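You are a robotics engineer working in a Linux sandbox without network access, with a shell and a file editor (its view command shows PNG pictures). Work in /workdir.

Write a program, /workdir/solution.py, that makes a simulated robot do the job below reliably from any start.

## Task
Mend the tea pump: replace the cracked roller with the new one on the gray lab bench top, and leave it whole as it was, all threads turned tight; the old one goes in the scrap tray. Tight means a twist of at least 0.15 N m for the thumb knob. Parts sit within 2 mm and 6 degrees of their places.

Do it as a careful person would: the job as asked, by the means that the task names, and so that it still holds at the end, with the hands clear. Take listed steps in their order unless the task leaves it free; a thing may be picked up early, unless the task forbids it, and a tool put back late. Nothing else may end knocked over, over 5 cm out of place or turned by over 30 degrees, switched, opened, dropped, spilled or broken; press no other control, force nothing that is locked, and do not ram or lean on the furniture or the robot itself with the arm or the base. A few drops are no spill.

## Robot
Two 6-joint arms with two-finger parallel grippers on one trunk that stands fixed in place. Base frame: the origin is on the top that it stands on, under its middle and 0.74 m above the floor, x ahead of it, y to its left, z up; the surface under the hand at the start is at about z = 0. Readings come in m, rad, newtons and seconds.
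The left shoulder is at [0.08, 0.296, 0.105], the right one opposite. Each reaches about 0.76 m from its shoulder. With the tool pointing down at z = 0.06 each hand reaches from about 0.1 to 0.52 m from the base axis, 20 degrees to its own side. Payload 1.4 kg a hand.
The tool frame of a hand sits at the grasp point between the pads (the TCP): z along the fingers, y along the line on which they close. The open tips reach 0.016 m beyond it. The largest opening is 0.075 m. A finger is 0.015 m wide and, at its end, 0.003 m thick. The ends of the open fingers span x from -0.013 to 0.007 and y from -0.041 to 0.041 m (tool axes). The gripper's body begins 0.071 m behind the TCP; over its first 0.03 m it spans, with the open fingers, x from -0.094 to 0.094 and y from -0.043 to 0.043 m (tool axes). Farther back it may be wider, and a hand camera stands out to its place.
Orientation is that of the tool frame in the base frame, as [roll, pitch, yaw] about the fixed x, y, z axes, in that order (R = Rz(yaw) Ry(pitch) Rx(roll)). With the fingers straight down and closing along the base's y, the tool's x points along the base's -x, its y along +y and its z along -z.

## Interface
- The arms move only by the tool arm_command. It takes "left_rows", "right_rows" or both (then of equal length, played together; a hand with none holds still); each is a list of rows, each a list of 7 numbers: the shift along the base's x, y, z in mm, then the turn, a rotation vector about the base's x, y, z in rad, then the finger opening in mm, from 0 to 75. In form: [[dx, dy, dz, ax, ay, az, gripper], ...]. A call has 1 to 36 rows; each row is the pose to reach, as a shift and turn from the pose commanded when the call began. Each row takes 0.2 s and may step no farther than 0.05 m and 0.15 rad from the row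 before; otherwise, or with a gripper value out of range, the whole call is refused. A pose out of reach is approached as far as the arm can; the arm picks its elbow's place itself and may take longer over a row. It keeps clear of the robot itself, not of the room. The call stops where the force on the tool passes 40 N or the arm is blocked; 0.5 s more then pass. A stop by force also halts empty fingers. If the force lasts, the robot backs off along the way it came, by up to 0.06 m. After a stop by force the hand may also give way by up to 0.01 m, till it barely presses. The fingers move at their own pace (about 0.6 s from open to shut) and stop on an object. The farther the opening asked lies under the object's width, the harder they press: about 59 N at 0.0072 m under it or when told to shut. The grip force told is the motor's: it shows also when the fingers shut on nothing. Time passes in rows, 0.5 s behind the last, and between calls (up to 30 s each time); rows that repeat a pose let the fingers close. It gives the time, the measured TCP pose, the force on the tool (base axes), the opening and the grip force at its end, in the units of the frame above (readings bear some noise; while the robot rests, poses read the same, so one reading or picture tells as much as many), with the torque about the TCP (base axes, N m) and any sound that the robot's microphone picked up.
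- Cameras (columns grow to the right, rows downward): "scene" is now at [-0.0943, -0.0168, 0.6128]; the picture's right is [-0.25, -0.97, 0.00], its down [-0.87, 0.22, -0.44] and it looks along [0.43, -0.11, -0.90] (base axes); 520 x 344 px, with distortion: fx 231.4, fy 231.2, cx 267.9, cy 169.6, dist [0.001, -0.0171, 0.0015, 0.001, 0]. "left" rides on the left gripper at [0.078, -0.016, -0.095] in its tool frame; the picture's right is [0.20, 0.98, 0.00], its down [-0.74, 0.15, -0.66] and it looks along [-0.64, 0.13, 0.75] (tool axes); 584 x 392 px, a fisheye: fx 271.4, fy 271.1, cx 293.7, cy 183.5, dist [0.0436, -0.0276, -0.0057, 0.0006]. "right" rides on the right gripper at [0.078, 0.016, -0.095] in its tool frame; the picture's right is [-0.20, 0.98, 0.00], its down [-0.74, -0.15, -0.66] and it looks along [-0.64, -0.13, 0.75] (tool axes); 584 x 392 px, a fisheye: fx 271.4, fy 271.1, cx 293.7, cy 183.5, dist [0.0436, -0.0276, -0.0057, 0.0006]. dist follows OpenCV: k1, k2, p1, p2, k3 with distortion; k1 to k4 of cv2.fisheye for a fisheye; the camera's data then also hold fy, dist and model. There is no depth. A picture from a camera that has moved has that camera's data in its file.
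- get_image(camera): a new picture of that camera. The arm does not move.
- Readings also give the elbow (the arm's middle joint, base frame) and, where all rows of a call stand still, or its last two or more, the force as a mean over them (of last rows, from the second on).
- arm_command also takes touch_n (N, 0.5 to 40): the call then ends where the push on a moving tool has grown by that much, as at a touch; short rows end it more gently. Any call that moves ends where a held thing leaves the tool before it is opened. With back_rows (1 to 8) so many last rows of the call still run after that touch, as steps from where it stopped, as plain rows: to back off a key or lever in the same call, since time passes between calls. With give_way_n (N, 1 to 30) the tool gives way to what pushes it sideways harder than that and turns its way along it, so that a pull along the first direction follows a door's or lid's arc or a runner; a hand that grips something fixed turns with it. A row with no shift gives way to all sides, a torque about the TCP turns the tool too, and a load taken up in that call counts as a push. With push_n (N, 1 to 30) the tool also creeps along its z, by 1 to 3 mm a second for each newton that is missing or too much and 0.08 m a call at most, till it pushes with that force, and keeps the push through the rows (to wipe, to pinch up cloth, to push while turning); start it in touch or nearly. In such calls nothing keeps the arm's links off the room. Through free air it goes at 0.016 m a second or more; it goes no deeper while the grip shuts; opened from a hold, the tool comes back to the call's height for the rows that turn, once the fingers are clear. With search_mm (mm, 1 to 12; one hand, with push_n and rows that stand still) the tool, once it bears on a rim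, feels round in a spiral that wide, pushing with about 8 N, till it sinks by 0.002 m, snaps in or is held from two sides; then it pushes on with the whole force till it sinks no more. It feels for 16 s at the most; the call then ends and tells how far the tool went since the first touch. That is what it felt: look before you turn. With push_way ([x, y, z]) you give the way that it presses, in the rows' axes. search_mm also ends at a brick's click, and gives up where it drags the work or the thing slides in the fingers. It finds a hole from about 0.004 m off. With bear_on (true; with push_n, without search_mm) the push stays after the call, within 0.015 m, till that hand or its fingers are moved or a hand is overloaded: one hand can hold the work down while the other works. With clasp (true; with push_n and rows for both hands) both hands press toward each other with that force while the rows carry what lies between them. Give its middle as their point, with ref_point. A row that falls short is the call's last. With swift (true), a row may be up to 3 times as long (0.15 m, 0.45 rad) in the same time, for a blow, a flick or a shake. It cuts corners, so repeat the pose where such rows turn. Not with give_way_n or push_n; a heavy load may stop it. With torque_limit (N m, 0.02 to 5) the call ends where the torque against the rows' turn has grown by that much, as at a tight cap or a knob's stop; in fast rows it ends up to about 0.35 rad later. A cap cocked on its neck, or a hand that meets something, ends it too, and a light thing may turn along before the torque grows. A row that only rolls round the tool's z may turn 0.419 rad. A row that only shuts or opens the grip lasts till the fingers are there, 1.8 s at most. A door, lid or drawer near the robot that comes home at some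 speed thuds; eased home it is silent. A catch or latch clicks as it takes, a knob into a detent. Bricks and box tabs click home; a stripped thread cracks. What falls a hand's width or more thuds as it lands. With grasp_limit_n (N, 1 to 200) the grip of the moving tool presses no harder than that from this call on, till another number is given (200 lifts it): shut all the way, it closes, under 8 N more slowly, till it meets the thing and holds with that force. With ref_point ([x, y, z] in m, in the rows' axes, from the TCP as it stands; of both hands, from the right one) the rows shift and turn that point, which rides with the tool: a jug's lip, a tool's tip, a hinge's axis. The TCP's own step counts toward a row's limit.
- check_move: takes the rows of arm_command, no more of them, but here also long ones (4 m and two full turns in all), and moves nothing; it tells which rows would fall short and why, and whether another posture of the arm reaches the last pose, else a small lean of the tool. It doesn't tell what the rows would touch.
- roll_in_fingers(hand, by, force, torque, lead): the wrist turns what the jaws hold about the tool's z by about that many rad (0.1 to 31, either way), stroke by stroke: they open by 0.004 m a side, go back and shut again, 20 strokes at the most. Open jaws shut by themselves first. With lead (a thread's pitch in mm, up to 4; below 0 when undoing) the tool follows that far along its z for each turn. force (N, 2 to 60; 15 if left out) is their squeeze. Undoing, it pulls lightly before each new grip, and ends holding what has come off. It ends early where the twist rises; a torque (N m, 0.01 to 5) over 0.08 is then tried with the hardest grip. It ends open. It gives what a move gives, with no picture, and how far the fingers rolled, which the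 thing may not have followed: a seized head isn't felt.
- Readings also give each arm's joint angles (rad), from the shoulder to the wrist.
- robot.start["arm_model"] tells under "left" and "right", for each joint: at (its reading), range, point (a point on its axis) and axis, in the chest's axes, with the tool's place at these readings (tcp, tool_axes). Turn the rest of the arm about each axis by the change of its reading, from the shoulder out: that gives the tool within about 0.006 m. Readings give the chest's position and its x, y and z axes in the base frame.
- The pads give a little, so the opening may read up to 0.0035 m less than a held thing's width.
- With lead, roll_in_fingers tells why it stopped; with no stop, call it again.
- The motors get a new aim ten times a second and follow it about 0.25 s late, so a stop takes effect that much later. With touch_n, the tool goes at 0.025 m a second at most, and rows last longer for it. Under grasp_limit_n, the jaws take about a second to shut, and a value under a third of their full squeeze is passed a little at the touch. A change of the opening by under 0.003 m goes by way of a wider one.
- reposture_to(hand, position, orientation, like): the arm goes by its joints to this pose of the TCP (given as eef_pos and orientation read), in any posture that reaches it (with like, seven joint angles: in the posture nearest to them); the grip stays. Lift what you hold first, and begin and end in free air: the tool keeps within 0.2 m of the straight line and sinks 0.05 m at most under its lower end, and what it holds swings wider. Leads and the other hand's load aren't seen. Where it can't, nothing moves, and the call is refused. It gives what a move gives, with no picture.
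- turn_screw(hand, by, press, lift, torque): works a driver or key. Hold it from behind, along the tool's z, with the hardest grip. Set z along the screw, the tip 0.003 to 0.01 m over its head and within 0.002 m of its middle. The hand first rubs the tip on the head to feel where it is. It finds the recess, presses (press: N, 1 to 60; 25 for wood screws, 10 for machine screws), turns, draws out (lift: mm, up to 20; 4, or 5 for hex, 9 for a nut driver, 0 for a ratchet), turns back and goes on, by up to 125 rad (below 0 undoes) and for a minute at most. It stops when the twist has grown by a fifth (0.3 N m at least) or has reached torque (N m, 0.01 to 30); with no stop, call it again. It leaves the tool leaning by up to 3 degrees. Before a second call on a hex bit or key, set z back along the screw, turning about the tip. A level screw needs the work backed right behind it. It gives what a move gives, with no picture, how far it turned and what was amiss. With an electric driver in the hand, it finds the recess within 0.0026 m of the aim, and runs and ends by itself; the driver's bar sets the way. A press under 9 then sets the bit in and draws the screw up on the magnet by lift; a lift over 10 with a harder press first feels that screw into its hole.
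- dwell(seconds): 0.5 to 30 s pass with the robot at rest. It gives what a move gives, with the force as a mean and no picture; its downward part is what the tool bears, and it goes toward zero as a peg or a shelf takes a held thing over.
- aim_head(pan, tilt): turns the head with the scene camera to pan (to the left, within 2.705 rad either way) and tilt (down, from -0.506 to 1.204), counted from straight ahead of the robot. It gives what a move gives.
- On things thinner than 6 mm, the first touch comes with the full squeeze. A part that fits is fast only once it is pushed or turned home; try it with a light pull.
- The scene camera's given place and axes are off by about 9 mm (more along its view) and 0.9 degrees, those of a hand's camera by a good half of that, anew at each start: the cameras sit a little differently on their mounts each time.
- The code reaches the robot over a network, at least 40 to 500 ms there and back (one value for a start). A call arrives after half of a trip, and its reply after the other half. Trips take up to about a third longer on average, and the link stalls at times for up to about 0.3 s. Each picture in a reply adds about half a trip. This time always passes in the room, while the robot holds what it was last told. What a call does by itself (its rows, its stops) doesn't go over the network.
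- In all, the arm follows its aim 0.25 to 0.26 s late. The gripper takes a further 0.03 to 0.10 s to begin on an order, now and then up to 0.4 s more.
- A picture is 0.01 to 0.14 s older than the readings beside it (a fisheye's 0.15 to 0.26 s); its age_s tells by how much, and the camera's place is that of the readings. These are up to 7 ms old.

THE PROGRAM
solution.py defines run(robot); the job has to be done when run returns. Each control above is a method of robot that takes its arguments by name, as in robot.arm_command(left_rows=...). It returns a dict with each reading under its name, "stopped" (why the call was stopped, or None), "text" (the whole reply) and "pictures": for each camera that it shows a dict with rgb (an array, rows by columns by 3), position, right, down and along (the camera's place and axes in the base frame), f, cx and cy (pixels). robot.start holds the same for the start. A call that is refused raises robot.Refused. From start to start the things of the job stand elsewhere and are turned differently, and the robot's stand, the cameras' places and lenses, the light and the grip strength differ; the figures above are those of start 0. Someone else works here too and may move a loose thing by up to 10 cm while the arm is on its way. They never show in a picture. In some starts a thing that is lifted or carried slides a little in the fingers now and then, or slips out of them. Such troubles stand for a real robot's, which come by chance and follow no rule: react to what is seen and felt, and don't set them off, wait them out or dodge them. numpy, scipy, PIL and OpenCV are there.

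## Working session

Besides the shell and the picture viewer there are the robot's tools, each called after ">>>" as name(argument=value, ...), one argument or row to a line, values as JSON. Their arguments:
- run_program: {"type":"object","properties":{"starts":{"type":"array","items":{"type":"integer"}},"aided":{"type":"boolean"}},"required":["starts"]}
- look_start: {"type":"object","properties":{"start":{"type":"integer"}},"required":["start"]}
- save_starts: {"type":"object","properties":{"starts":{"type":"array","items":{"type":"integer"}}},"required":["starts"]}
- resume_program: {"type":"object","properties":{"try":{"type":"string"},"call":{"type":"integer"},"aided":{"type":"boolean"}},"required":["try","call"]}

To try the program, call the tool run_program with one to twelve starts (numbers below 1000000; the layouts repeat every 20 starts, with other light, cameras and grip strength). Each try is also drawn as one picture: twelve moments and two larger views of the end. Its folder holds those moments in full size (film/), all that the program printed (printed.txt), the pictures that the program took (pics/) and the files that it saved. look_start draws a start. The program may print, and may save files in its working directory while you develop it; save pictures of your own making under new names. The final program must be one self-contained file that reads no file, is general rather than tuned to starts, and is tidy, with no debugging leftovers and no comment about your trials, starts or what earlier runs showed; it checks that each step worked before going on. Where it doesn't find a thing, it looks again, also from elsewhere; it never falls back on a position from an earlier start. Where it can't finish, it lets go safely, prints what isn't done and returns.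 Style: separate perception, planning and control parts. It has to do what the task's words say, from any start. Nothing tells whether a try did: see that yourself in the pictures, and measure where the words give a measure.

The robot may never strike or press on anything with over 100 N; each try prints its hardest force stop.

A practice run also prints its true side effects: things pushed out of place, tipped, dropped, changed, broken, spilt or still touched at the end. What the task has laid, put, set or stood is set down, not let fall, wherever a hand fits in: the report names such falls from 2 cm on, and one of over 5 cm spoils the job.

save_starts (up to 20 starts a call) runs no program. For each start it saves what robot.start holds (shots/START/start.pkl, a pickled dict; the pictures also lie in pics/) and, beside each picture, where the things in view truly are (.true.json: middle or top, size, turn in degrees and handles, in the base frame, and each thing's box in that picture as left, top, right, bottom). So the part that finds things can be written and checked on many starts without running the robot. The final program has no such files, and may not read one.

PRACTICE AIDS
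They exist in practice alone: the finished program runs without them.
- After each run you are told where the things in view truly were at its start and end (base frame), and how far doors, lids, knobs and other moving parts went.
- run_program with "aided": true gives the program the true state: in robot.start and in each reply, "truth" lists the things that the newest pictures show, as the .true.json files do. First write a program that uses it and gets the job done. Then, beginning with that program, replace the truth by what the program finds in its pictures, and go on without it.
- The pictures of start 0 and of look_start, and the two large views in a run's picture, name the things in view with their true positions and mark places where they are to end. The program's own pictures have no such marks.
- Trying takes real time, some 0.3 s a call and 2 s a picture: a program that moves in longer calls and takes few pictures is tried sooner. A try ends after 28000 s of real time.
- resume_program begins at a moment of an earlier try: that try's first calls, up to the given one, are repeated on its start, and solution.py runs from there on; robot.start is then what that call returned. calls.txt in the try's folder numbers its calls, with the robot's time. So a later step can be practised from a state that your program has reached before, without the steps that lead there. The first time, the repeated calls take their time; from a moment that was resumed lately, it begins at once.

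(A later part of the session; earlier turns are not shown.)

```bash
cd /workdir && cat src/40_kinematics.py src/50_planning.py
```

```text
# ======================================================================================
# Perception: where a hand truly is
# ======================================================================================

JOINTS = [0, 1, 3, 4, 5, 6]


def tool_down(position, yaw):
    """A tool pose with the fingers straight down and the hand's camera looking toward the yaw."""
    return upright(*position, yaw) @ np.diag([-1.0, 1.0, -1.0, 1.0])


def pinching(point, yaw, lean=0.0):
    """The tool pose that has a point between the fingertips, leaning about the line on which they close."""
    return tool_down(point + 5 * abs(np.sin(lean)) * UP, yaw) @ make_pose(turn=(0, -lean, 0)) @ make_pose(-PINCH)


class ArmModel:
    """An arm's kinematics, with a Kalman filter for the errors of its readings.

    The errors are: a twist of the whole arm about the pump (6) and about its own foot (6), the
    zeros of the joints (6), the sag of two wrist joints (2) and a twist of the tool (6).
    """

    PRIOR = spread(*[15, 12, 1, 0.1 * DEG, 0.1 * DEG, 2 * DEG], *[4] * 3, *[DEG] * 3, *[1.2 * DEG] * 3,
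                   *[2.2 * DEG] * 3, 0.01 * DEG, 0.01 * DEG, *[0.5] * 3, *[0.25 * DEG] * 3)
    PLAY = spread(*[0.5] * 3, *[0.15 * DEG] * 3)

    def __init__(self, description, chest, base):
        self.zero = np.array(description["at"])[JOINTS]
        self.low, self.high = (np.array(description["range"])[JOINTS] + (0.03, -0.03)).T
        self.points = np.array(description["point"])[JOINTS] * 1000 + chest
        self.axes = unit(np.array(description["axis"], float)[JOINTS])
        self.tool_at_zero = make_pose(np.array(description["tcp"]) * 1000 + chest,
                                      turn_vector(np.array(description["tool_axes"]).T))
        self.base = base
        self.errors, self.covariance = np.zeros(len(self.PRIOR)), self.PRIOR

    def chain(self, joints):
        """The tool's pose in the base frame, and a point and the axis of each joint."""
        link, points, axes = np.eye(4), [], []
        for point, axis, angle in zip(self.points, self.axes, joints - self.zero):
            step = make_pose(point, axis * angle)
            step[:3, 3] -= step[:3, :3] @ point
            link = link @ step
            points.append(link[:3, :3] @ point + link[:3, 3])
            axes.append(link[:3, :3] @ axis)
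        return link @ self.tool_at_zero, np.array(points), np.array(axes)

    def read_pose(self, joints):
        return self.chain(joints)[0]

    def true_pose(self, joints, errors=None):
        errors = self.errors if errors is None else errors
        tool, points, axes = self.chain(joints)
        lever = apply(tool, (-40, 0, -100)) - points[3:5]
        angles = joints + errors[12:18]
        angles[3:5] += errors[18:20] * (lever[:, 0] * axes[3:5, 1] - lever[:, 1] * axes[3:5, 0])
        foot = twisted(make_pose(self.points[0]), errors[6:12]) @ make_pose(-self.points[0])
        return twisted(twisted(np.eye(4), errors[:6]) @ self.base @ foot @ self.read_pose(angles), errors[20:])

    def _approach(self, forward, frame, goal, joints, margin):
        """Damped Newton steps toward a pose. At a joint's limit the place is kept and the tool leans."""
        weights = np.array([1.0] * 3 + [12.0] * 3)
        low, high = self.low + margin, self.high - margin
        joints = np.clip(joints, low, high)
        for _ in range(25):
            pose = forward(joints)
            miss = np.r_[frame.T @ (goal[:3, 3] - pose[:3, 3]), frame.T @ turn_vector(goal[:3, :3] @ pose[:3, :3].T)] * weights
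            tool, points, axes = self.chain(joints)
            jacobian = np.c_[np.cross(axes, tool[:3, 3] - points), axes].T * weights[:, None]
            for _ in range(3):
                step = np.linalg.solve(jacobian.T @ jacobian + (1e-3 + 0.02 * miss @ miss) * np.eye(6), jacobian.T @ miss)
                blocked = np.where(step > 0, joints >= high, joints <= low) & (step != 0)
                if not blocked.any():
                    break
                jacobian[:, blocked] = 0
            joints = np.clip(joints + step / max(1, np.abs(step).max() / 0.4), low, high)
            if np.abs(step).max() < 3e-4:
                break
        return joints

    def joints_of_reading(self, pose, rough_joints):
        return self._approach(self.read_pose, np.eye(3), pose, rough_joints, -1.0)

    def trunk(self):
        """The pose of the robot's base, as far as this arm has learnt it."""
        return twisted(np.eye(4), self.errors[:6]) @ self.base

    def foot(self):
        return apply(self.trunk(), self.points[0])

    def bearing(self, position):
        """The direction in which the arm reaches out to a place."""
        offset = np.asarray(position)[:2] - self.foot()[:2]
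        return np.arctan2(offset[1], offset[0])

    def roll(self, tool):
        """How far the wrist is rolled at a tool pose."""
        return wrap(yaw_of(tool) + np.pi - self.bearing(apply(tool, ROLL_AXIS - 130 * UP)))

    def solve(self, goal):
        """Joint readings at which the tool truly is at the goal, or as near as it gets."""
        roll = self.roll(goal)
        swing = wrap(yaw_of(goal) + np.pi - roll - yaw_of(self.base))
        guess = np.array([swing * np.sign(self.axes[0, 2]), 0.3, 1.6, 1.24, np.pi / 2, roll * np.sign(self.axes[5, 2])])
        return self._approach(self.true_pose, self.base[:3, :3], goal, guess, 0.06 * ramp(goal[2, 3], 145, 175))

    def skin(self, tool, opening):
        """Points all over the hand, the wrist and the forearm, in tool axes."""
        return np.vstack([hand_skin(opening), apply(upright(*ROLL_AXIS, self.roll(tool)), WRIST_SKIN)])

    def leeway(self, goal):
        """How far the joints stay from their limits at a pose; negative if it is out of reach."""
        joints = self.solve(goal)
        miss = twist_between(goal, self.true_pose(joints))
        return np.minimum(joints - self.low, self.high - joints).min() - np.linalg.norm(miss * ([0.02] * 3 + [1] * 3))

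    def _sensitivity(self, joints, errors):
        """How the world seems to move, seen from the hand, with each error."""
        pose = self.true_pose(joints, errors)
        steps = np.sqrt(np.diag(self.PRIOR)) * 1e-3
        return np.array([twist_between(np.eye(4), pose @ inverse(self.true_pose(joints, errors + step)))
                         for step in np.diag(steps)]).T / steps

    def uncertainty(self, joints, play=1.0):
        sensitivity = self._sensitivity(joints, self.errors)
        at_tool = sensitivity[:, -6:]
        return sensitivity @ self.covariance @ sensitivity.T + play ** 2 * at_tool @ self.PLAY @ at_tool.T

    def learn(self, joints, tool, noise):
        """Takes in a sighting of the tool's true pose."""
        errors = self.errors
        for _ in range(3):
            sensitivity = self._sensitivity(joints, errors)
            at_tool = sensitivity[:, -6:]
            total = sensitivity @ self.covariance @ sensitivity.T + at_tool @ self.PLAY @ at_tool.T + noise
            gain = self.covariance @ sensitivity.T @ np.linalg.inv(total)
            surprise = twist_between(np.eye(4), self.true_pose(joints, errors) @ inverse(tool))
            errors = self.errors + gain @ (surprise + sensitivity @ (errors - self.errors))
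        self.errors, self.covariance = errors, self.covariance - gain @ total @ gain.T


# ======================================================================================
# Planning: which hand, how it is turned, which way it goes and where parts are laid down
# ======================================================================================

YAW_STEP = 15 * DEG
YAWS = YAW_STEP * np.arange(24)
LEANS = DEG * np.array([0, 8, 16, 24, -12, -24])
STEEP_LEANS = DEG * np.array([42, -38])  # from one to the other, the hand turns a tumbled part up
STROKE = 120 * DEG
CLEAR_HEIGHT = 142.0  # whatever is above this passes over the pump
MAST_BERTH = 160.0  # this far from the mast, a hand may turn freely
TRAVEL_STEP, TURN_STEP = 30.0, 0.11  # mm and rad a row
NO_ROOM = 100.0  # the cost of a parking place that is not clear


@dataclass
class Grasp:
    hand: object
    yaw: float  # of the tool, from the part's own x
    lean: float
    offset: tuple = (0, 0)  # from the usual place: along the part's own y, and up

    def tool(self, part):
        point = apply(part.pose, (0, self.offset[0], part.pinch)) + self.offset[1] * UP
        return pinching(point, yaw_of(squared(part.pose)) + self.yaw, self.lean)

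    def turned(self, angle):
        return replace(self, yaw=self.yaw + angle)


def fitting_poses(part, pose):
    """All poses in which a part serves as well as in this one."""
    return [swung(pose, yaw) for yaw in YAWS[::max(1, round(part.period / YAW_STEP))]]


def lift_needed(part):
    """How far a part goes straight up before it may swing."""
    return max(5.0, part.tips[0] + 8 - part.pose[2, 3]) if part.on_post() else 35.0


def crossing(model, workplace, start, end):
    """Poses by which a hand crosses over, turning as the wrist allows, drawn in as far as tall things demand."""
    rolled = model.roll(end) - model.roll(start)
    turn = rolled + wrap(yaw_of(end) - yaw_of(start) - rolled)

    def kept(wrist, centre, least, most):
        offset = (wrist[:3, 3] - centre) * (1, 1, 0)
        return shifted(wrist, unit(offset) * np.clip(np.linalg.norm(offset), least, most) - offset)

    def route(reach):
        first, last = (kept(tool @ make_pose(ROLL_AXIS), model.foot(), 0, reach) for tool in (start, end))
        shares = np.linspace(0, 1, int(1.2 * max(apart(first, last) / TRAVEL_STEP, abs(turn) / TURN_STEP)) + 2)
        wrists = [swung(part_way(first, swung(last, -turn), share), share * turn) for share in shares]
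        return [kept(wrist, model.trunk()[:3, 3], MAST_BERTH, np.inf) @ make_pose(-ROLL_AXIS) for wrist in wrists]

    def risk(tools):
        return max(workplace.burial(apply(raised(tool, -50), model.skin(tool, 75))) for tool in tools) // 25

    return min(map(route, (np.inf, 380, 330, 280, 230)), key=risk)


class Planner:
    def __init__(self, workplace, hands):
        self.workplace, self.hands = workplace, hands

    def strain(self, hand, tool, part, moved):
        """How awkward a tool pose at a part is; infinite where it is out of reach or in collision."""
        model = hand.model
        skin = model.skin(tool, part.gape)
        points, behind_tips = apply(tool, skin), (TIP_REACH - skin[:, 2]).clip(0, 90)
        obstacles = [*self.workplace.bodies(moved), MAST.at(model.trunk())]
        obstacles += [RESTING_HAND.at(other.rest_pose()) for other in self.hands if other is not hand]
        gaps = np.min([body.clearance(points) for body in obstacles], axis=0) - 0.1 * behind_tips
        if gaps.min() < 0.3 or points[behind_tips > 30, 2].min() < 4:
            return np.inf
        leeway = model.leeway(tool)
        if part.on_post():
            leeway = min(leeway, model.leeway(raised(tool, lift_needed(part))))
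        if leeway < -0.005:
            return np.inf
        reach = apart(tool @ make_pose(ROLL_AXIS), make_pose(model.foot()))
        return (2 * ramp(leeway, 0.1, 0) + 5 * ramp(gaps, 10, 0).mean() + 0.04 * self.workplace.burial(points)
                + 0.15 * model.roll(tool) ** 2 + 1.5 * ramp(reach, 380, 500))

    def _strains(self, grasp, part, moved):
        """The strain of a grasp at each yaw; on a thread, the worst over a whole stroke."""
        allowed = np.ones(len(YAWS), bool)
        if isinstance(part.solids[0], Box) or abs(part.pose[2, 2]) < 0.7:
            allowed = (np.sin(YAWS) * np.sign(grasp.lean) if grasp.lean in STEEP_LEANS else np.abs(np.sin(YAWS))) > 0.99
        strains = np.full(len(YAWS), np.inf)
        strains[allowed] = [self.strain(grasp.hand, replace(grasp, yaw=yaw).tool(part), part, moved) for yaw in YAWS[allowed]]
        if part.threaded and part.on_post():
            strains = ndimage.maximum_filter1d(strains, round(STROKE / YAW_STEP) + 1, mode="wrap")
        return strains

    @staticmethod
    def _styles(part, parking):
        """The leans and offsets with which a part may be gripped, with their costs, the best first."""
        styles = [(6 * max(lean, -2 * lean), lean, (0, 0)) for lean in LEANS]
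        if parking and not part.on_post():
            offsets = [(0, 3)] + [(along, 0) for along in (-25, 25, -50, 50) if isinstance(part.solids[0], Box)]
            styles += [(cost + 8, lean, offset) for cost, lean, _ in styles for offset in offsets]
        if parking and part.tumbled():
            styles = [(-10.0, lean, (0, 0)) for lean in STEEP_LEANS] + styles
        return styles

    def grasp(self, part, goal=None):
        """The easiest grasp of a part with which it can also be put at the goal or else be parked, or None."""
        best, least = None, np.inf
        detours = {hand: 0.0 if goal is not None else self._parking_places(hand, part)[0][0] for hand in self.hands}
        for (cost, lean, offset), hand in itertools.product(self._styles(part, goal is None), self.hands):
            cost, grasp = cost + 0.3 * hand.resting + detours[hand], Grasp(hand, 0.0, lean, offset)
            if cost >= least:
                continue
            costs = cost + self._strains(grasp, part, part)
            if goal is not None and costs.min() < least:
                there = self._strains(grasp, part.at(goal), part)
                costs += there.reshape(len(fitting_poses(part, goal)), -1).min(0).take(range(len(YAWS)), mode="wrap")
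            if costs.min() < least:
                best, least = grasp.turned(YAWS[costs.argmin()]), costs.min()
        DEV.say('plan', part.name, best and (best.hand.side, round(best.yaw / DEG), round(best.lean / DEG), best.offset), least)  #DEV
        return best

    def stroke(self, knob, grasp):
        """The grasp, turned to the middle of the easiest stroke at the knob's seat."""
        return replace(grasp, yaw=YAWS[self._strains(grasp, knob.at(knob.seat), knob).argmin()])

    def release(self, hand, options):
        """Of (cost, pose) options for the part in a hand, the cheapest first, the easiest pose; or None."""
        best, least = None, NO_ROOM
        for cost, pose in options:
            if cost >= least:
                break
            cost += self.strain(hand, pose @ inverse(hand.hold), hand.load.at(pose), hand.load)
            if cost < least:
                best, least = pose, cost
        DEV.say('release', None if best is None else DEV.tw(np.eye(4), best), least)  #DEV
        return best

    def _parking_places(self, hand, part):
        """Costs, spots and yaws for a part on the bench, the best first: near the pump, with room all round."""
        room, spots = self.workplace.room(part), self.workplace.cells[::4, ::4].reshape(-1, 3)
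        reach = np.linalg.norm(spots[:, :2] - hand.model.foot()[:2], axis=1)
        ahead = apply(inverse(hand.model.trunk()), spots)[:, 0]
        wrists = spots + 100 * unit((spots - hand.model.foot()) * (1, 1, 0))
        trouble = (np.linalg.norm(spots, axis=1) / 60 + 2 * ramp(np.abs(reach - 290), 50, 140) + 1.5 * ramp(ahead, 250, 400)
                   + 2 * ramp(self.workplace.look_up(self.workplace.clutter, wrists), 100, 200))
        handy = (np.abs(reach - 300) < 130) & (ahead > 90)
        spots, trouble = spots[handy], trouble[handy]
        footprint = level_grid((0, 0), 90, 7.0).reshape(-1, 3)
        footprint = footprint[part.solids[0].beside(footprint) < (30 if part.tumbled() else 12)]
        options = []
        for yaw in YAWS[::2]:
            spare = self.workplace.look_up(room, spots[:, None] + apply(upright(0, 0, 0, yaw), footprint)).min(1)
            costs = trouble + 1.5 * ramp(spare, 30, 8) + NO_ROOM * (spare < 8)
            options += [(cost, spot, yaw) for cost, spot in zip(costs, spots)]
        return sorted(options, key=lambda option: option[0])[:900]

    def parking(self, hand):
        """A pose on the bare bench for the part in a hand, as upright as the hand can set it down; or None."""
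        part = hand.load
        turns = [pinching(np.zeros(3), 0.0, lean) @ hand.hold for lean in np.linspace(*STEEP_LEANS, 81)]
        turned = min(turns, key=lambda pose: abs(wrap(tilt_of(pose), QUARTER)) + 0.4 * tilt_of(pose))
        return self.release(hand, ((cost, part.put_on(spot, swung(turned, yaw - yaw_of(squared(turned)))))
                                   for cost, spot, yaw in self._parking_places(hand, part)))
```

```bash
cd /workdir && cat src/60_hand.py
```

```text
# ======================================================================================
# Control: one hand
# ======================================================================================

MAX_ROWS = 36
SHUT, WIDE_OPEN = 0.0, 75.0
FIRM_GRIP = 45.0
MAST_BERTH = 160.0  # this far from the mast, a hand may turn freely
FRESH_HOLD = spread(1.2, 0.4, 0.7, 0.5 * DEG, DEG, 1.5 * DEG)
SLID_HOLD = spread(4.0, 0.5, 3.0, 0.7 * DEG, 7 * DEG, 4 * DEG)


class Mishap(Exception):
    """Something went otherwise than planned; another attempt may mend it."""


class Link:
    """The robot and its newest readings."""

    def __init__(self, robot):
        self.robot, self.readings = robot, dict(robot.start)

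    def call(self, control, **arguments):
        try:
            reply = getattr(self.robot, control)(**arguments)
        except self.robot.Refused as refusal:
            raise Mishap(f"{control} was refused: {refusal}") from refusal
        self.readings.update(reply)
        return reply

    def view(self, camera):
        return View(self.call("get_image", camera=camera)["pictures"][camera])


def between(start, goal, step, turn_step=0.11):
    """Poses along the straight way to the goal, the start left out."""
    shift, turn = goal[:3, 3] - start[:3, 3], turn_vector(start[:3, :3].T @ goal[:3, :3])
    count = int(max(1, np.ceil(np.linalg.norm(shift) / step), np.ceil(np.linalg.norm(turn) / turn_step)))
    return [shifted(start @ make_pose(turn=share * turn), share * shift) for share in np.linspace(0, 1, count + 1)[1:]]


class Hand:
    """Moves one hand in true world poses, and keeps track of its calibration and of what it holds."""

    def __init__(self, link, side, workplace, base):
        self.link, self.side, self.workplace = link, side, workplace
        start = link.robot.start
        self.model = ArmModel(start["arm_model"][side], np.array(start["chest position"]) * 1000, base)
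        self.aim = self.reading = self._told_pose()
        self.mount = self.given_mount = inverse(self.reading) @ View(start["pictures"][side]).pose
        self.correction = np.eye(4)
        self.grip, self.resting = self.opening(), False
        self.load = self.hold = self.expected_hold = None

    def value(self, name):
        return np.array(self.link.readings[f"{self.side}_{name}"], float)

    def _told_pose(self):
        return make_pose(self.value("eef_pos") * 1000, Rotation.from_euler("xyz", self.value("orientation")).as_rotvec())

    def opening(self):
        return min(1000 * float(self.value("gripper_width")), WIDE_OPEN)

    def _joints(self, reading):
        return self.model.joints_of_reading(reading, self.value("joint angles")[JOINTS])

    def pose(self):
        """Where the tool truly is."""
        return self.model.true_pose(self._joints(self.reading)) @ self.correction

    def aimed_pose(self):
        return self.model.true_pose(self._joints(self.aim)) @ self.correction

    def rest_pose(self):
        return self.model.base @ tool_down((*(self.model.points[0, :2] + (190, 0)), 185), 0.0)

    # Looking

    def calibrate_camera(self):
        """Finds how the camera sits on the hand from the outline of the open fingers."""
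        view = self.link.view(self.side)
        view.pose = self.given_mount
        fit = fit_outline(view, Body(finger_outline(self.opening()), np.eye(4)), spread(5, 4, 6, *[0.35 * DEG] * 3),
                          reaches=(40, 20, 12, 6, 4, 4))
        DEV.say('fingers', self.side, fit.support, DEV.tw(np.eye(4), fit.pose))  #DEV
        if fit.support > 0.7:
            self.mount = inverse(fit.pose) @ self.given_mount
        return fit.support > 0.7

    def look(self, pressing=False):
        """Takes a picture, places it in the world by the pump, and checks how the load sits."""
        view = self.link.view(self.side)
        self.reading = view.pose @ inverse(self.given_mount)
        joints = self._joints(self.reading)
        tool = self.model.true_pose(joints)
        view.pose = tool @ self.mount
        view.hide_hand(tool, self.opening())
        load = [self.load.at(tool @ self.hold)] if self.load else []
        fit = sight_pump(view.without(load, 5), self.model.uncertainty(joints, 2.0 if pressing else 1.0),
                         self.workplace.bodies(PUMP, self.load))
        self.anchored = fit.matched >= 60 and fit.support > 0.65
        if self.anchored:
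            tool = inverse(fit.pose) @ tool
            view.pose = tool @ self.mount
            if not pressing:
                self.model.learn(joints, tool, 4 * fit.covariance)
        self.correction = inverse(self.model.true_pose(joints)) @ tool
        DEV.say('look', self.side, fit.matched, fit.traced, 'innov', DEV.tw(fit.pose @ tool, tool), 'at', tool[:3, 3])  #DEV
        if self.load:
            self._check_hold(view, tool)
        return view

    def _check_hold(self, view, tool):
        expected, others = self.load.at(tool @ self.expected_hold), self.workplace.bodies(self.load)
        from_pinch = make_pose(-PINCH) @ self.expected_hold
        fit = fit_outline(view, expected, carried(FRESH_HOLD, from_pinch), others, (9, 4, 3), tool @ self.hold)
        if fit.support < 0.75:
            wider = fit_outline(view, expected, carried(SLID_HOLD, from_pinch), others, (24, 10, 4, 3))
            DEV.say('   wider', fit.support, wider.support, DEV.tw(expected.pose, wider.pose))  #DEV
            if wider.matched > max(15, fit.matched) and wider.support > max(0.6, fit.support + 0.12):
                fit, self.expected_hold = wider, inverse(tool) @ wider.pose
        if fit.matched >= 12 and fit.support > 0.5:
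            self.hold = inverse(tool) @ fit.pose
        self.load.pose = tool @ self.hold
        DEV.say('   hold', fit.matched, fit.traced, DEV.tw(self.expected_hold, self.hold), DEV.tw(np.eye(4), self.load.pose), DEV.true(self.load))  #DEV

    # Moving

    def _send(self, rows, **options):
        self.grip = rows[-1][6]
        rows = [[float(value) for value in row] for row in rows]
        reply = self.link.call("arm_command", **{f"{self.side}_rows": rows}, **options)
        stopped = reply["stopped"] or ("out of reach" if "out of reach" in reply["text"] else None)
        self.reading = self._told_pose()
        if stopped:
            self.aim = self.reading
        if self.load:
            part = self.load
            part.pose = self.pose() @ self.hold
            if not self.grips(part):
                self.load = None
                raise Mishap(f"the {part.name} left the fingers")
        return stopped

    def _aim_for(self, pose):
        joints = self.model.solve(pose @ inverse(self.correction))
        if np.linalg.norm((self.model.true_pose(joints) @ self.correction - pose)[:3, 3]) > 10:
            raise Mishap(f"the way is out of the {self.side} hand's reach")
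        return self.model.read_pose(joints)

    def play(self, poses, grips, **options):
        """Runs the tool through true poses, one a row. Tells why the call was stopped, if it was."""
        aims = [self._aim_for(pose) for pose in poses]
        turn_step, self.resting = 0.44 if options.get("swift") else 0.148, False
        steps = [(aim, grip) for start, end, grip in zip([self.aim] + aims, aims, grips)
                 for aim in between(start, end, 48, turn_step)]
        for first in range(0, len(steps), MAX_ROWS):
            batch = steps[first:first + MAX_ROWS]
            rows = [[*(aim - self.aim)[:3, 3], *turn_vector(aim[:3, :3] @ self.aim[:3, :3].T), grip] for aim, grip in batch]
            self.aim = batch[-1][0]
            stopped = self._send(rows, **options)
            if stopped:
                return stopped
        return None

    def move(self, *goals, step=30.0, grip=None):
        """Moves in straight lines through the goals, by at most step mm a row, and comes to rest."""
        poses = [self.aimed_pose()]
        for goal in goals:
            poses += [] if np.allclose(poses[-1], goal) else between(poses[-1], goal, step)
        poses = poses[1:] + poses[-1:] * 3
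        stopped = self.play(poses, [self.grip if grip is None else grip] * len(poses))
        if stopped:
            raise Mishap(f"the {self.side} hand was stopped: {stopped}")

    def _move_freely(self, *goals, **options):
        """Rows count from the robot's own aim, which is not told; in free air the tool rests on it on average."""
        self.move(*goals, **options)
        DEV.say('      lag', (self.reading - self.aim)[:3, 3])  #DEV
        self.aim = twisted(self.aim, 0.25 * twist_between(self.aim, self.reading))

    def nudge(self, goal, step):
        """A short move that makes up for the way by which the tool now trails its aim."""
        self.move(goal @ inverse(self.reading) @ self.aim, step=step)

    def settle(self, goal, tolerance):
        """Nudges the tool till it is at the goal."""
        for _ in range(4):
            miss = apply(self.pose(), PINCH) - apply(goal, PINCH)
            if np.linalg.norm(miss * (1, 1, 0.6)) < tolerance:
                break
            self.nudge(goal, 30)
        DEV.say('settled', apply(self.pose(), PINCH) - apply(goal, PINCH))  #DEV

    def rise(self, start, height, step):
        self._move_freely(start, raised(start, height), step=step)

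    def over(self, tool):
        """The pose above a tool pose in which the hand and its load pass over the pump."""
        lowest = apply(tool @ self.hold, self.load.solids[0].corners()) if self.load else apply(tool, [TIP_REACH * UP])
        return raised(tool, max(0.0, CLEAR_HEIGHT - lowest[:, 2].min()))

    def travel(self, goal, grip=None):
        """Goes up, across and down to a pose, turning the way that the wrist allows."""
        start, end = self.over(self.aimed_pose()), self.over(goal)
        rolled = self.model.roll(end) - self.model.roll(start)
        turn = rolled + wrap(yaw_of(end) - yaw_of(start) - rolled)
        middle = upright(*(start[:3, 3] + end[:3, 3]) / 2, turn / 2) @ shifted(start, -start[:3, 3])
        self._move_freely(start, *map(self._clear_of_mast, (start, middle, end)), end, goal, grip=grip)

    def _clear_of_mast(self, tool):
        offset = (tool[:3, 3] - self.model.trunk()[:3, 3]) * (1, 1, 0)
        return shifted(tool, unit(offset) * max(0.0, MAST_BERTH - np.linalg.norm(offset)))

    def rest(self):
        if not self.resting:
            self.travel(self.rest_pose())
            self.resting = True

    # Gripping

    def set_grip(self, opening, **options):
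        self._send([[0] * 6 + [opening]] * 2, **options)

    def grips(self, part):
        return -4.5 < self.opening() - part.width < 2

    def take_hold(self, part, grasp):
        """Shuts the fingers on a part. They centre it and square it up."""
        self.set_grip(SHUT, grasp_limit_n=FIRM_GRIP)
        if not self.grips(part):
            raise Mishap(f"the fingers shut to {self.opening():.1f} mm instead of on the {part.name}")
        offset = twist_between(self.pose(), grasp.tool(part))[:3] * (1, 0, 1)
        self.hold = self.expected_hold = shifted(inverse(grasp.tool(part)) @ part.pose, offset)
        self.load = part
        DEV.say('took', part.name, self.opening(), offset)  #DEV

    def let_go(self):
        """Takes the push off, opens and draws the fingers up clear of the part."""
        part = self.load
        self.move(self.pose())
        self.load = None
        self.set_grip(part.gape)
        self.rise(self.pose(), part.height + 16, 8)
```

```bash
cd /workdir && cat src/70_job.py; cat dev/devtools.py dev/driver_full.py dev/fake2.py dev/rl.py
```

```text
# ======================================================================================
# Control: the skills
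# ======================================================================================

ATTEMPTS = 5
LIGHT_GRIP = 18.0
TIGHT_TWIST = 0.27
BRISK_TURN, SLOW_TURN = 0.36, 0.08  # rad a row
PULL = 13.0  # mm that the aim goes up to try whether a knob is free
LEAD = THREAD_PITCH * STROKE / (2 * np.pi)
THREAD_STROKES = round(THREAD_LENGTH / LEAD)


class Mechanic:
    """Finds, takes, lays down, fits and screws the parts, and checks each of these."""

    def __init__(self, robot):
        self.link, self.workplace = Link(robot), Workplace()
        self.hands = []
        self.planner = Planner(self.workplace, self.hands)
        self.scene_base = None

    # Getting ready

    def survey(self):
        """Finds the pump, calibrates both hands on it and maps the bench."""
        self.scene_base = self._locate_base()
        self.hands[:] = [Hand(self.link, side, self.workplace, self.scene_base) for side in ("left", "right")]
        views = [self.scene_view()]
        for hand in self.hands:
            hand.move(hand.rest_pose(), grip=WIDE_OPEN)
            hand.resting = True
        for hand in self.hands:
            self._calibrate(hand)
            views.append(self.scene_view())
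            hand.rest()
        views.append(self.scene_view())
        for body in (self.workplace.tray, self.workplace.new_roller):
            body.pose = next(iter(self._glimpses(views[-1], body)), None)
        for view in views:
            self.workplace.map_bench(view)

    def _locate_base(self):
        for pan, tilt in ((None, None), (0.0, 1.05), (0.4, 0.95), (-0.4, 0.95)):
            if pan is not None:
                self.link.call("aim_head", pan=pan, tilt=tilt)
            base = find_pump(self.link.view("scene"), self.workplace.bodies())
            if base is not None:
                return base
        raise Mishap("the pump is not in sight")

    def _calibrate(self, hand):
        for yaw in (0.9, -0.9, 0.0):
            if hand.calibrate_camera():
                break
            hand.move(hand.rest_pose() @ upright(0, 0, 0, yaw))
        else:
            raise Mishap(f"the {hand.side} camera does not show the fingers")
        sightings = 0
        for twist, height in ((0.0, 195), (-0.9, 175), (0.9, 165), (0.4, 190), (-0.4, 190)):
            hand.travel(self.vantage(hand, PUMP.pose, twist, height))
            hand.look()
            sightings += hand.anchored
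            if sightings == 3:
                return
        raise Mishap(f"the {hand.side} camera does not show the pump")

    def scene_view(self):
        return self.link.view("scene").moved(self.scene_base)

    def use(self, hand):
        """Gets the other hand out of this one's way."""
        for other in self.hands:
            if other is not hand:
                other.rest()
        return hand

    def nearest_hand(self, pose):
        return self.use(min(self.hands, key=lambda hand: apart(pose, make_pose(hand.model.foot())) + 60 * hand.resting))

    # Finding

    @staticmethod
    def vantage(hand, pose, twist=0.0, height=170.0):
        """A pose high up from which a hand's camera overlooks a place."""
        foot, bearing = hand.model.foot(), hand.model.bearing(pose[:3, 3])
        reach = np.clip(apart(pose, make_pose(foot)), 190, 350)
        return tool_down((*(foot + reach * heading(bearing))[:2], height), bearing + twist)

    def _glimpses(self, view, body):
        return likely_poses(view.without(self.workplace.bodies(body), 0), body, (0, 0, 0), 420, 3)

    def spot(self, hand, body, radius):
        """Looks for a thing on the bench round its last place. Tells how far from that it is."""
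        view, others = hand.look(), self.workplace.bodies(body, hand.load)
        view = view.without([hand.load] if hand.load else [])
        last = upright(*body.pose[:2, 3], 0, yaw_of(body.pose))
        pose = confirm(view, body.at(last), others)
        if pose is None:
            pose = find(view, body, last[:3, 3], radius, others)
        if pose is None:
            raise Mishap(f"the {body.name} is not where it was")
        body.pose = upright(*pose[:3, 3], yaw_of(last) + (wrap(yaw_of(pose) - yaw_of(last), body.period) if body.period else 0))
        return apart(last, body.pose) + 50 * abs(wrap(yaw_of(body.pose) - yaw_of(last)))

    def cracked_roller(self):
        """The roller on the pump that is brown."""
        hand, rollers = self.nearest_hand(PUMP.pose), self.workplace.rollers
        for twist in (0.0, 0.8, -0.8):
            hand.travel(self.vantage(hand, PUMP.pose, twist, 160), WIDE_OPEN)
            view = hand.look()
            shares = [brownness(view, roller, self.workplace.bodies(roller)) for roller in rollers]
            DEV.say('brown', shares)  #DEV
            brown = [roller for roller, share in zip(rollers, shares) if share is not None and share > 0.5]
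            if len(brown) == 1:
                brown[0].solids, brown[0].name = CRACKED.solids, CRACKED.name
                return brown[0]
        raise Mishap("no roller looks cracked")

    # Taking and laying down

    def reach_round(self, part, goal=None):
        """Brings open fingers round a part. Gives the grasp."""
        for _ in range(ATTEMPTS):
            grasp = self.planner.grasp(part, goal)
            if grasp is None:
                raise Mishap(f"no hand gets at the {part.name}")
            hand = self.use(grasp.hand)
            above = part.height - part.pinch + 10
            if part.on_pump():
                hand.travel(raised(grasp.tool(part), max(above, BRIDGE_SEAT + 8 - part.pose[2, 3])), part.gape)
                hand.look()
            else:
                hand.travel(raised(grasp.tool(part), 60), part.gape)
                if self.spot(hand, part, 130) > 15:
                    continue
            hand.move(raised(grasp.tool(part), above), step=12)
            if part.on_pump():
                hand.look()
            elif self.spot(hand, part, 130) > 15:
                continue
            hand.settle(raised(grasp.tool(part), above), 2.0)
            hand.nudge(grasp.tool(part), 4)
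            if not part.on_pump() and self.spot(hand, part, 130) > 4:
                continue
            hand.settle(grasp.tool(part), 0.9)
            return grasp
        raise Mishap(f"the {part.name} keeps moving")

    def take(self, part, goal=None):
        """Takes a part off the pump or the bench. Gives the grasp."""
        grasp = self.reach_round(part, goal)
        hand = grasp.hand
        if part.threaded and part.on_pump():
            grasp = self.unscrew(part, grasp)
        hand.take_hold(part, grasp)
        hand.rise(part.pose @ inverse(hand.hold), lift_needed(part), 5)
        hand.look()
        return grasp

    def set_down(self, hand, pose):
        """Lowers the part in a hand till the surface bears it, and lets go."""
        part = hand.load
        hand.move(raised(pose, 8) @ inverse(hand.hold), step=10)
        hand.look()
        hand.nudge(raised(pose, -3) @ inverse(hand.hold), 2.5)
        for depth in (3.0, 6.0):
            DEV.say('down', depth, part.pose[:3, 3], hand.value('contact_force'))  #DEV
            if part.pose[2, 3] < pose[2, 3] - depth + 2:
                hand.move(raised(hand.aimed_pose(), -3))
        if part.pose[2, 3] > pose[2, 3] + 6:
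            raise Mishap(f"something is in the way under the {part.name}")
        hand.let_go()
        part.pose = upright(*part.pose[:2, 3], pose[2, 3], yaw_of(part.pose))
        seen = confirm(hand.look(), part, self.workplace.bodies(part, self.workplace.tray))
        if seen is None:
            raise Mishap(f"the {part.name} does not stand where it was set down")
        part.pose = seen

    def park(self, hand):
        pose = self.planner.parking(hand)
        if pose is None:
            raise Mishap(f"there is no room for the {hand.load.name}")
        hand.travel(raised(pose, 50) @ inverse(hand.hold))
        hand.look()
        self.set_down(hand, pose)

    def remove(self, part):
        if part.on_pump():
            self.park(self.take(part).hand)

    def scrap(self, part):
        tray = self.workplace.tray
        hand = self.take(part, upright(*tray.pose[:2, 3], TRAY_FLOOR)).hand
        for _ in range(ATTEMPTS):
            pose = self.bring(hand, upright(*tray.pose[:2, 3], TRAY_FLOOR), 50)
            if self.spot(hand, tray, 130) < 20:
                break
        self.set_down(hand, upright(*tray.pose[:2, 3], TRAY_FLOOR, yaw_of(pose)))

    def bring(self, hand, goal, height):
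        """Carries the part in a hand to some height over a goal. Gives the pose in which it will go there."""
        pose = self.planner.release(hand, [(0.0, pose) for pose in fitting_poses(hand.load, goal)])
        if pose is None:
            raise Mishap(f"the {hand.load.name} cannot be brought to its place as it is held")
        hand.travel(raised(pose, height) @ inverse(hand.hold))
        return pose

    # Fitting

    def fit(self, part):
        grasp = self.take(part, part.seat)
        hand, height = grasp.hand, max(part.tips[0], SHAFT_TIP) + 10 - part.seat[2, 3]
        if part.threaded:
            grasp = self.planner.stroke(part, grasp)
            seat = part.seat @ upright(0, 0, 0, yaw_of(grasp.turned(STROKE / 2).tool(part.at(part.seat)) @ hand.hold))
            hand.travel(raised(seat, height) @ inverse(hand.hold))
        else:
            seat = self.bring(hand, part.seat, height)
        hand.look()
        for tip in part.tips:
            self.thread_over(hand, raised(seat, tip - seat[2, 3]))
        if part.threaded:
            self.screw_down(part, grasp)
        else:
            self.press_home(hand, seat)
        hand.let_go()
        self.check_seated(hand, part, seat)

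    def thread_over(self, hand, on_tip):
        """Gets the part in a hand over a tip: by sight, and by feeling round where it stops on it."""
        part = hand.load
        for _ in range(ATTEMPTS):
            hand.move(raised(on_tip, 3) @ inverse(hand.hold), step=4)
            hand.look()
            hand.settle(raised(on_tip, 2.5) @ inverse(hand.hold), 0.5)
            hand.nudge(raised(on_tip, -7) @ inverse(hand.hold), 1.5)
            DEV.say('thread', DEV.tw(on_tip, part.pose), part.pose[:3, 3], hand.value('contact_force'))  #DEV
            if part.pose[2, 3] < on_tip[2, 3] - 2.5:
                return
            hand.look(pressing=True)
            pressed = raised(on_tip, -8) @ inverse(hand.hold)
            spiral = [shifted(pressed, (1 + angle / 5) * heading(angle)) for angle in np.arange(30) * 30 * DEG]
            hand.move(*spiral, pressed, step=5)
            DEV.say('spiral', DEV.tw(on_tip, part.pose), part.pose[:3, 3], hand.value('contact_force'))  #DEV
            if part.pose[2, 3] < on_tip[2, 3] - 2.5:
                return
            hand.move(raised(on_tip, 9) @ inverse(hand.hold), step=4)
        raise Mishap(f"the {part.name} does not go on")

    def press_home(self, hand, seat):
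        part = hand.load
        for depth in (7.0, 12.0, 17.0):
            hand.move(raised(seat, -depth) @ inverse(hand.hold), step=2.5)
            DEV.say('press', depth, DEV.tw(seat, part.pose), hand.value('contact_force'))  #DEV
            if "snap" in self.link.readings["text"] if part.snaps else part.pose[2, 3] < seat[2, 3] + 0.5:
                return

    def check_seated(self, hand, part, seat):
        part.pose = seat
        seen = confirm(hand.look(), part, self.workplace.bodies(part), spread(0.4, 0.4, 2, DEG, DEG, 2 * DEG))
        if seen is None or abs(seen[2, 3] - seat[2, 3]) > 2:
            raise Mishap(f"the {part.name} does not sit in its place")

    # Threads

    @staticmethod
    def stroke(knob, grasp, start, way, press, pace):
        """Poses and grips that open at an angle from the grasp, swing back, shut and turn a knob; way 1 undoes it."""
        def arc(first, last, rise, step):
            shares = np.linspace(0, 1, int(abs(last - first) / step) + 2)
            return [raised(grasp.turned(first + share * (last - first)).tool(knob), share * rise) for share in shares]

        back, forth = arc(start, -way * STROKE / 2, 0, BRISK_TURN), arc(-way * STROKE / 2, way * STROKE / 2, way * LEAD, pace)
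        forth[1:] = [raised(pose, -press) for pose in forth[1:]]
        knob.pose = raised(knob.seat, np.clip(knob.pose[2, 3] - KNOB_SEAT + way * LEAD, 0, THREAD_LENGTH))
        return [(pose, knob.gape) for pose in back], [(pose, SHUT) for pose in forth]

    def spin(self, knob, grasp, start, way, count, press=0.0):
        """Gives a knob brisk strokes. Screwing it on, the grip slips before the thread is strained."""
        hand, rows = grasp.hand, []
        for angle in [start] + [way * STROKE / 2] * (count - 1):
            back, forth = self.stroke(knob, grasp, angle, way, press, BRISK_TURN)
            rows += [(back[0][0], SHUT if rows else hand.grip)] + (back if angle != -way * STROKE / 2 else []) + forth
        stopped = hand.play(*zip(*rows, rows[-1]), swift=True, grasp_limit_n=FIRM_GRIP if way > 0 else LIGHT_GRIP)
        DEV.say('spin', self.link.readings['time_s'], hand.opening(), DEV.tw(rows[-1][0], hand.pose()), hand.value('contact_force'))  #DEV
        if stopped or not hand.grips(knob):
            raise Mishap("the fingers missed the thumb knob")

    @staticmethod
    def follows_pull(hand, knob):
        """Whether a gripped knob comes up with a light pull, whose first half takes up the joints' friction."""
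        poses = [hand.pose()]
        for pull in (PULL / 2, PULL):
            hand.move(raised(poses[0], pull), step=4)
            poses.append(hand.pose())
        start, half, end = (pose[2, 3] for pose in poses)
        DEV.say('pull', half - start, end - half, hand.value('contact_force'))  #DEV
        free = end - half > PULL / 5
        if free:
            knob.pose = raised(knob.pose, end - start)
        return free

    def unscrew(self, knob, grasp):
        """Turns a knob till it follows a light pull. Gives the grasp in which it is then held."""
        for count in range(2 * THREAD_STROKES):
            left = (KNOB_SEAT + THREAD_LENGTH - knob.pose[2, 3]) / LEAD
            self.spin(knob, grasp, STROKE / 2 if count else 0.0, 1, 2 if left > 2 else 1)
            if left < 3 and self.follows_pull(grasp.hand, knob):
                return grasp.turned(STROKE / 2)
        raise Mishap("the thumb knob does not come off")

    def screw_down(self, knob, grasp):
        """Starts a knob on its thread, runs it down and tightens it."""
        hand = grasp.hand
        hand.load, knob.pose = None, raised(knob.seat, THREAD_LENGTH)
        for start in (STROKE / 2, -STROKE / 2):
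            self.spin(knob, grasp, start, -1, 2, press=4.0)
        if self.follows_pull(hand, knob):
            hand.take_hold(knob, grasp.turned(-STROKE / 2))
            raise Mishap("the thumb knob does not catch on its thread")
        while knob.pose[2, 3] > KNOB_SEAT + LEAD:
            self.spin(knob, grasp, -STROKE / 2, -1, 2)
        self.tighten(knob, grasp)
        hand.load = knob

    def tighten(self, knob, grasp):
        """Turns a knob firmly till it twice withstands the wanted twist."""
        hand, angle, resisted = grasp.hand, -STROKE / 2, 0
        for _ in range(THREAD_STROKES):
            back, forth = self.stroke(knob, grasp, angle, -1, 0.0, SLOW_TURN)
            hand.play(*zip((back[0][0], hand.grip), *back, back[-1]), swift=True)
            hand.settle(back[-1][0], 1.5)
            hand.set_grip(SHUT, grasp_limit_n=FIRM_GRIP)
            if not hand.grips(knob):
                raise Mishap("the fingers missed the thumb knob")
            stopped = hand.play(*zip(*forth), torque_limit=TIGHT_TWIST)
            angle = wrap(yaw_of(hand.pose()) - yaw_of(grasp.tool(knob)))
            DEV.say('tighten', angle / DEG, DEV.tw(grasp.turned(angle).tool(knob), hand.pose()))  #DEV
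            resisted = resisted + 1 if stopped and "torque" in stopped else 0
            if resisted >= 2 and angle > STROKE / 2 - 25 * DEG:
                return
        raise Mishap("the thumb knob does not get tight")

    # Recovering

    def persist(self, skill, part):
        """Does a skill with a part; after a mishap, takes stock and tries again."""
        for attempt in range(ATTEMPTS):
            try:
                if attempt:
                    self.recover(part)
                return skill(part)
            except Mishap as mishap:
                print(f"Setback: {mishap}.")
                DEV.say('MISHAP', mishap); save_state(self, 'mishap')  #DEV
        raise Mishap(f"all attempts with the {part.name} failed")

    def recover(self, part):
        """Frees the hands after a mishap and finds out where the part is."""
        hand = min(self.hands, key=lambda hand: hand.resting)
        if hand.load:
            hand.rise(hand.pose(), max(lift_needed(part), 10), 5)
            hand.look()
            self.park(hand)
        else:
            hand.set_grip(part.gape)
            hand.rise(hand.pose(), 25, 8)
            self.locate(part)

    def locate(self, part):
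        hand = self.nearest_hand(part.pose)
        for twist in (0.0, 0.9, -0.9):
            hand.travel(self.vantage(hand, part.pose, twist), WIDE_OPEN)
            self.scene_view()  #DEV
            pose = find(hand.look(), part, (*part.pose[:2, 3], 0), 250, self.workplace.bodies(part))
            if pose is not None:
                part.pose = pose
                return
        raise Mishap(f"the {part.name} is lost")
import numpy as np, cv2, os, pickle, sys
from scipy.spatial.transform import Rotation
np.set_printoptions(suppress=True,linewidth=170,precision=2)
class Dev:
    def __init__(s): s.calls=0; s.pics=0; s.on=False; s.log=[]; s.n=0; s.quiet=False; s.t=0
    def tw(s,a,b):
        d=np.linalg.inv(a)@b; return np.r_[d[:3,3],np.degrees(Rotation.from_matrix(d[:3,:3]).as_rotvec())].round(2)
    def say(s,*a):
        if not s.quiet: print(f'[{s.calls}]',*[round(float(x),2) if isinstance(x,(float,np.floating)) else x for x in a],file=open('log.txt','a') if s.on else None)
    def fit(s,view,body,res):
        if not hasattr(view,'fits'): view.fits=[]; view.call=s.calls
        view.fits.append((res.debug[0].pixels,res.debug[1]))
        if s.on:
            os.makedirs('ov',exist_ok=True); cv2.imwrite(f'ov/{view.call:04d}.jpg',s.draw(view)[...,::-1],[1,92])
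    def draw(s,view,crop=None,z=2):
        crop=crop or (0,0,view.rgb.shape[1],view.rgb.shape[0])
        im=cv2.resize(view.rgb[crop[1]:crop[3],crop[0]:crop[2]].astype(np.uint8),None,fx=z,fy=z,interpolation=cv2.INTER_CUBIC)
        for px,ws in getattr(view,'fits',[]):
            for u,w in zip(px,ws):
                p=((u+0.5-crop[:2])*z-0.5); cv2.circle(im,(int(round(p[0])),int(round(p[1]))),1,(0,255,0) if w>0.15 else (255,0,255),-1)
        return im
    def true(s,body):
        if not hasattr(s,'truth') or not hasattr(s,'P'): return ''
        n={'new roller':'roller','bridge':'bearing bridge'}.get(body.name,body.name)
        c=[((np.array(t['centre'])*1000-s.P).round(0),t['yaw'],t['tilt']) for t in s.truth if t['name']==n and 'centre' in t]
        if not c: return 'unseen'
        c=min(c,key=lambda e:np.linalg.norm(e[0]-body.pose[:3,3])); return f'TRUE {c[0]} {c[1]} {c[2]}'
    def keep(s,name,obj):
        if s.on: os.makedirs('st',exist_ok=True); pickle.dump(obj,open(f'st/{s.calls:04d}_{name}.pkl','wb'))
    def wrap(s,robot):
        s.on=True; s.calls=0; s.log=[]
        for t in robot.start.get('truth') or []:
            if t['name']=='bearing bridge' and not hasattr(s,'P'): s.P=np.array(t['centre'])*[1000,1000,0]
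        class W:
            start=robot.start; Refused=robot.Refused
            def __getattr__(self,n):
                if n.startswith('__'): raise AttributeError(n)
                def f(**k):
                    r=getattr(robot,n)(**k); s.calls+=1
                    os.makedirs('raw',exist_ok=True)
                    if r.get('pictures'): pickle.dump(r,open(f'raw/{s.calls:04d}.pkl','wb'))
                    else:
                        with open('raw/moves.pkl','ab') as o: pickle.dump((s.calls,n,k,r),o)
                    if r.get('truth'): s.truth=r['truth']
                    extra=[l for l in r['text'].split('\n') if not l.startswith(('time_s','left_','right_','chest','head pan','taken','left joints','right joints'))]
                    if extra: s.say('   TEXT',n,' | '.join(extra))
                    return r
                return f
        return W()
DEV=Dev()
def tile(ims,out,cols=2):
    while len(ims)%cols: ims=ims+[ims[0]*0]
    cv2.imwrite(out,np.vstack([np.hstack(ims[i:i+cols]) for i in range(0,len(ims),cols)])[...,::-1])
def save_state(m,name):
    r=m.link.robot; m.link.robot=None; rd=m.link.readings; m.link.readings={k:v for k,v in rd.items() if k!='pictures'}
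    DEV.keep(name,(m,getattr(DEV,'P',None))); m.link.robot=r; m.link.readings=rd
def load_state(path,robot):
    m,P=pickle.load(open(path,'rb')); m.link.robot=robot
    if P is not None: DEV.P=P
    return m
import sys; sys.path.insert(0,'/workdir/dev')
from lib import *
from devtools import save_state, load_state
import time
def run(robot):
    robot=DEV.wrap(robot); m=Mechanic(robot); w=m.workplace
    def step(name,f,*a):
        t=time.process_time(); DEV.say('=====',name,m.link.readings['time_s']); r=m.persist(f,*a) if a else f(); save_state(m,name); DEV.say('cpu',time.process_time()-t); return r
    try:
        step('survey',m.survey)
        for i,p in enumerate([*w.knobs,w.bridge,w.collar,w.disc]): step(f'remove{i}',m.remove,p)
        c=step('cracked',m.cracked_roller); w.new_roller.seat=c.seat
        step('scrap',m.scrap,c)
        for i,p in enumerate([w.new_roller,w.disc,w.collar,w.bridge,*w.knobs]): step(f'fit{i}',m.fit,p)
        m.use(None)
    except Mishap as e:
        print('MISHAP',e); save_state(m,'end')
"""Offline dry run of the planner on saved survey states."""
from lib import *
from truth import *
import time,sys,glob
for n in map(int,sys.argv[1:]):
    m,P=pickle.load(open(sorted(glob.glob(f'../runs/*_start{n}/st/*survey.pkl'))[-1],'rb')); w=m.workplace; DEV.quiet=True; w.guess_heights()
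    t=time.time(); out=[]
    L=[t for t in json.load(open(f'/workdir/shots/{n}/pics/000_scene.true.json'))['things'] if t['name']=='leaflet']; worst=[]
    def leaf(h,tool,p):
        pts=apply(tool,np.vstack([hand_skin(p.gape), apply(upright(*ROLL_AXIS, h.model.roll(tool)), WRIST_SKIN)]))+P
        d=[]
        for t in L:
            q=apply(inverse(upright(*(np.array(t['centre'][:2])*1000),0,t['yaw']*DEG)),pts); s=np.array(t['size'])*1000
            if s[0]<s[1]: q=q[:,[1,0,2]]
            d.append(np.max([np.abs(q[:,0])-210,(np.abs(q[:,1])-96.5*(1-q[:,2]/265))*0.94,q[:,2]-265],axis=0).min())
        worst.append(min(d+[999]))
    def go(p,goal):
        g=m.planner.grasp(p,goal)
        if g is None: out.append(p.name+' NONE'); return
        h=g.hand
        for o in m.hands: o.resting=o is not h
        h.load=p; h.hold=inverse(g.tool(p))@p.pose
        q=m.planner.parking(h) if goal is None else m.planner.release(h,[(0,x) for x in fitting_poses(p,goal)])
        out.append(f"{p.name.split()[-1][:3]}:{h.side[0]}{round(wrap(g.yaw+yaw_of(p.pose))/DEG)}"+(f"/{round(g.lean/DEG)}" if g.lean else '')+(' NOREL' if q is None else f"({q[0,3]:.0f},{q[1,3]:.0f})" if goal is None else ''))
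        leaf(h,g.tool(p),p)
        if q is not None: p.pose=q; leaf(h,q@inverse(h.hold),p)
        h.load=None
    for p in [*w.knobs,w.bridge,w.collar,w.disc]: go(p,None)
    go(w.rollers[0],upright(*w.tray.pose[:2,3],4)); w.new_roller.seat=w.rollers[0].seat
    for p in [w.new_roller,w.disc,w.collar,w.bridge,*w.knobs]: go(p,p.seat)
    print(n,P[:2],round(time.time()-t),' '.join(out),np.sort(worst)[:3].round(),flush=True)
from lib import *
from devtools import tile
import pickle
def load(run,call,pose=None):
    r=pickle.load(open(f'/workdir/runs/{run}/raw/{call:04d}.pkl','rb'))
    v=View(list(r['pictures'].values())[0]); v.truth=r.get('truth')
    if pose is not None: v.pose=pose
    return v
def zoom(v,centre,half=32,z=6,marks=(),gamma=0.7):
    c=v.project(np.array(centre,float)).round().astype(int)
    pad=cv2.copyMakeBorder(v.rgb,200,200,200,200,cv2.BORDER_CONSTANT)
    im=pad[c[1]-half+200:c[1]+half+200,c[0]-half+200:c[0]+half+200]
    im=cv2.resize((255*(im/255)**gamma).astype(np.uint8),None,fx=z,fy=z,interpolation=cv2.INTER_CUBIC)
    for pts,col in marks:
        for u in v.project(np.array(pts,float)):
            p=((u+0.5-(c-half))*z-0.5).round().astype(int); cv2.circle(im,tuple(map(int,p)),1,col,-1)
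    return im
def ring(c,r,z,n=16): a=np.linspace(0,2*np.pi,n,endpoint=False); return np.c_[c[0]+r*np.cos(a),c[1]+r*np.sin(a),np.full(n,z)]
def moves(run):
    out={}
    with open(f'/workdir/runs/{run}/raw/moves.pkl','rb') as f:
        while True:
            try: c,n,k,r=pickle.load(f); out[c]=(n,k,r)
            except EOFError: return out
def rd(r,side): return make_pose(np.array(r[side+'_eef_pos'])*1000,Rotation.from_euler('xyz',r[side+'_orientation']).as_rotvec())
```

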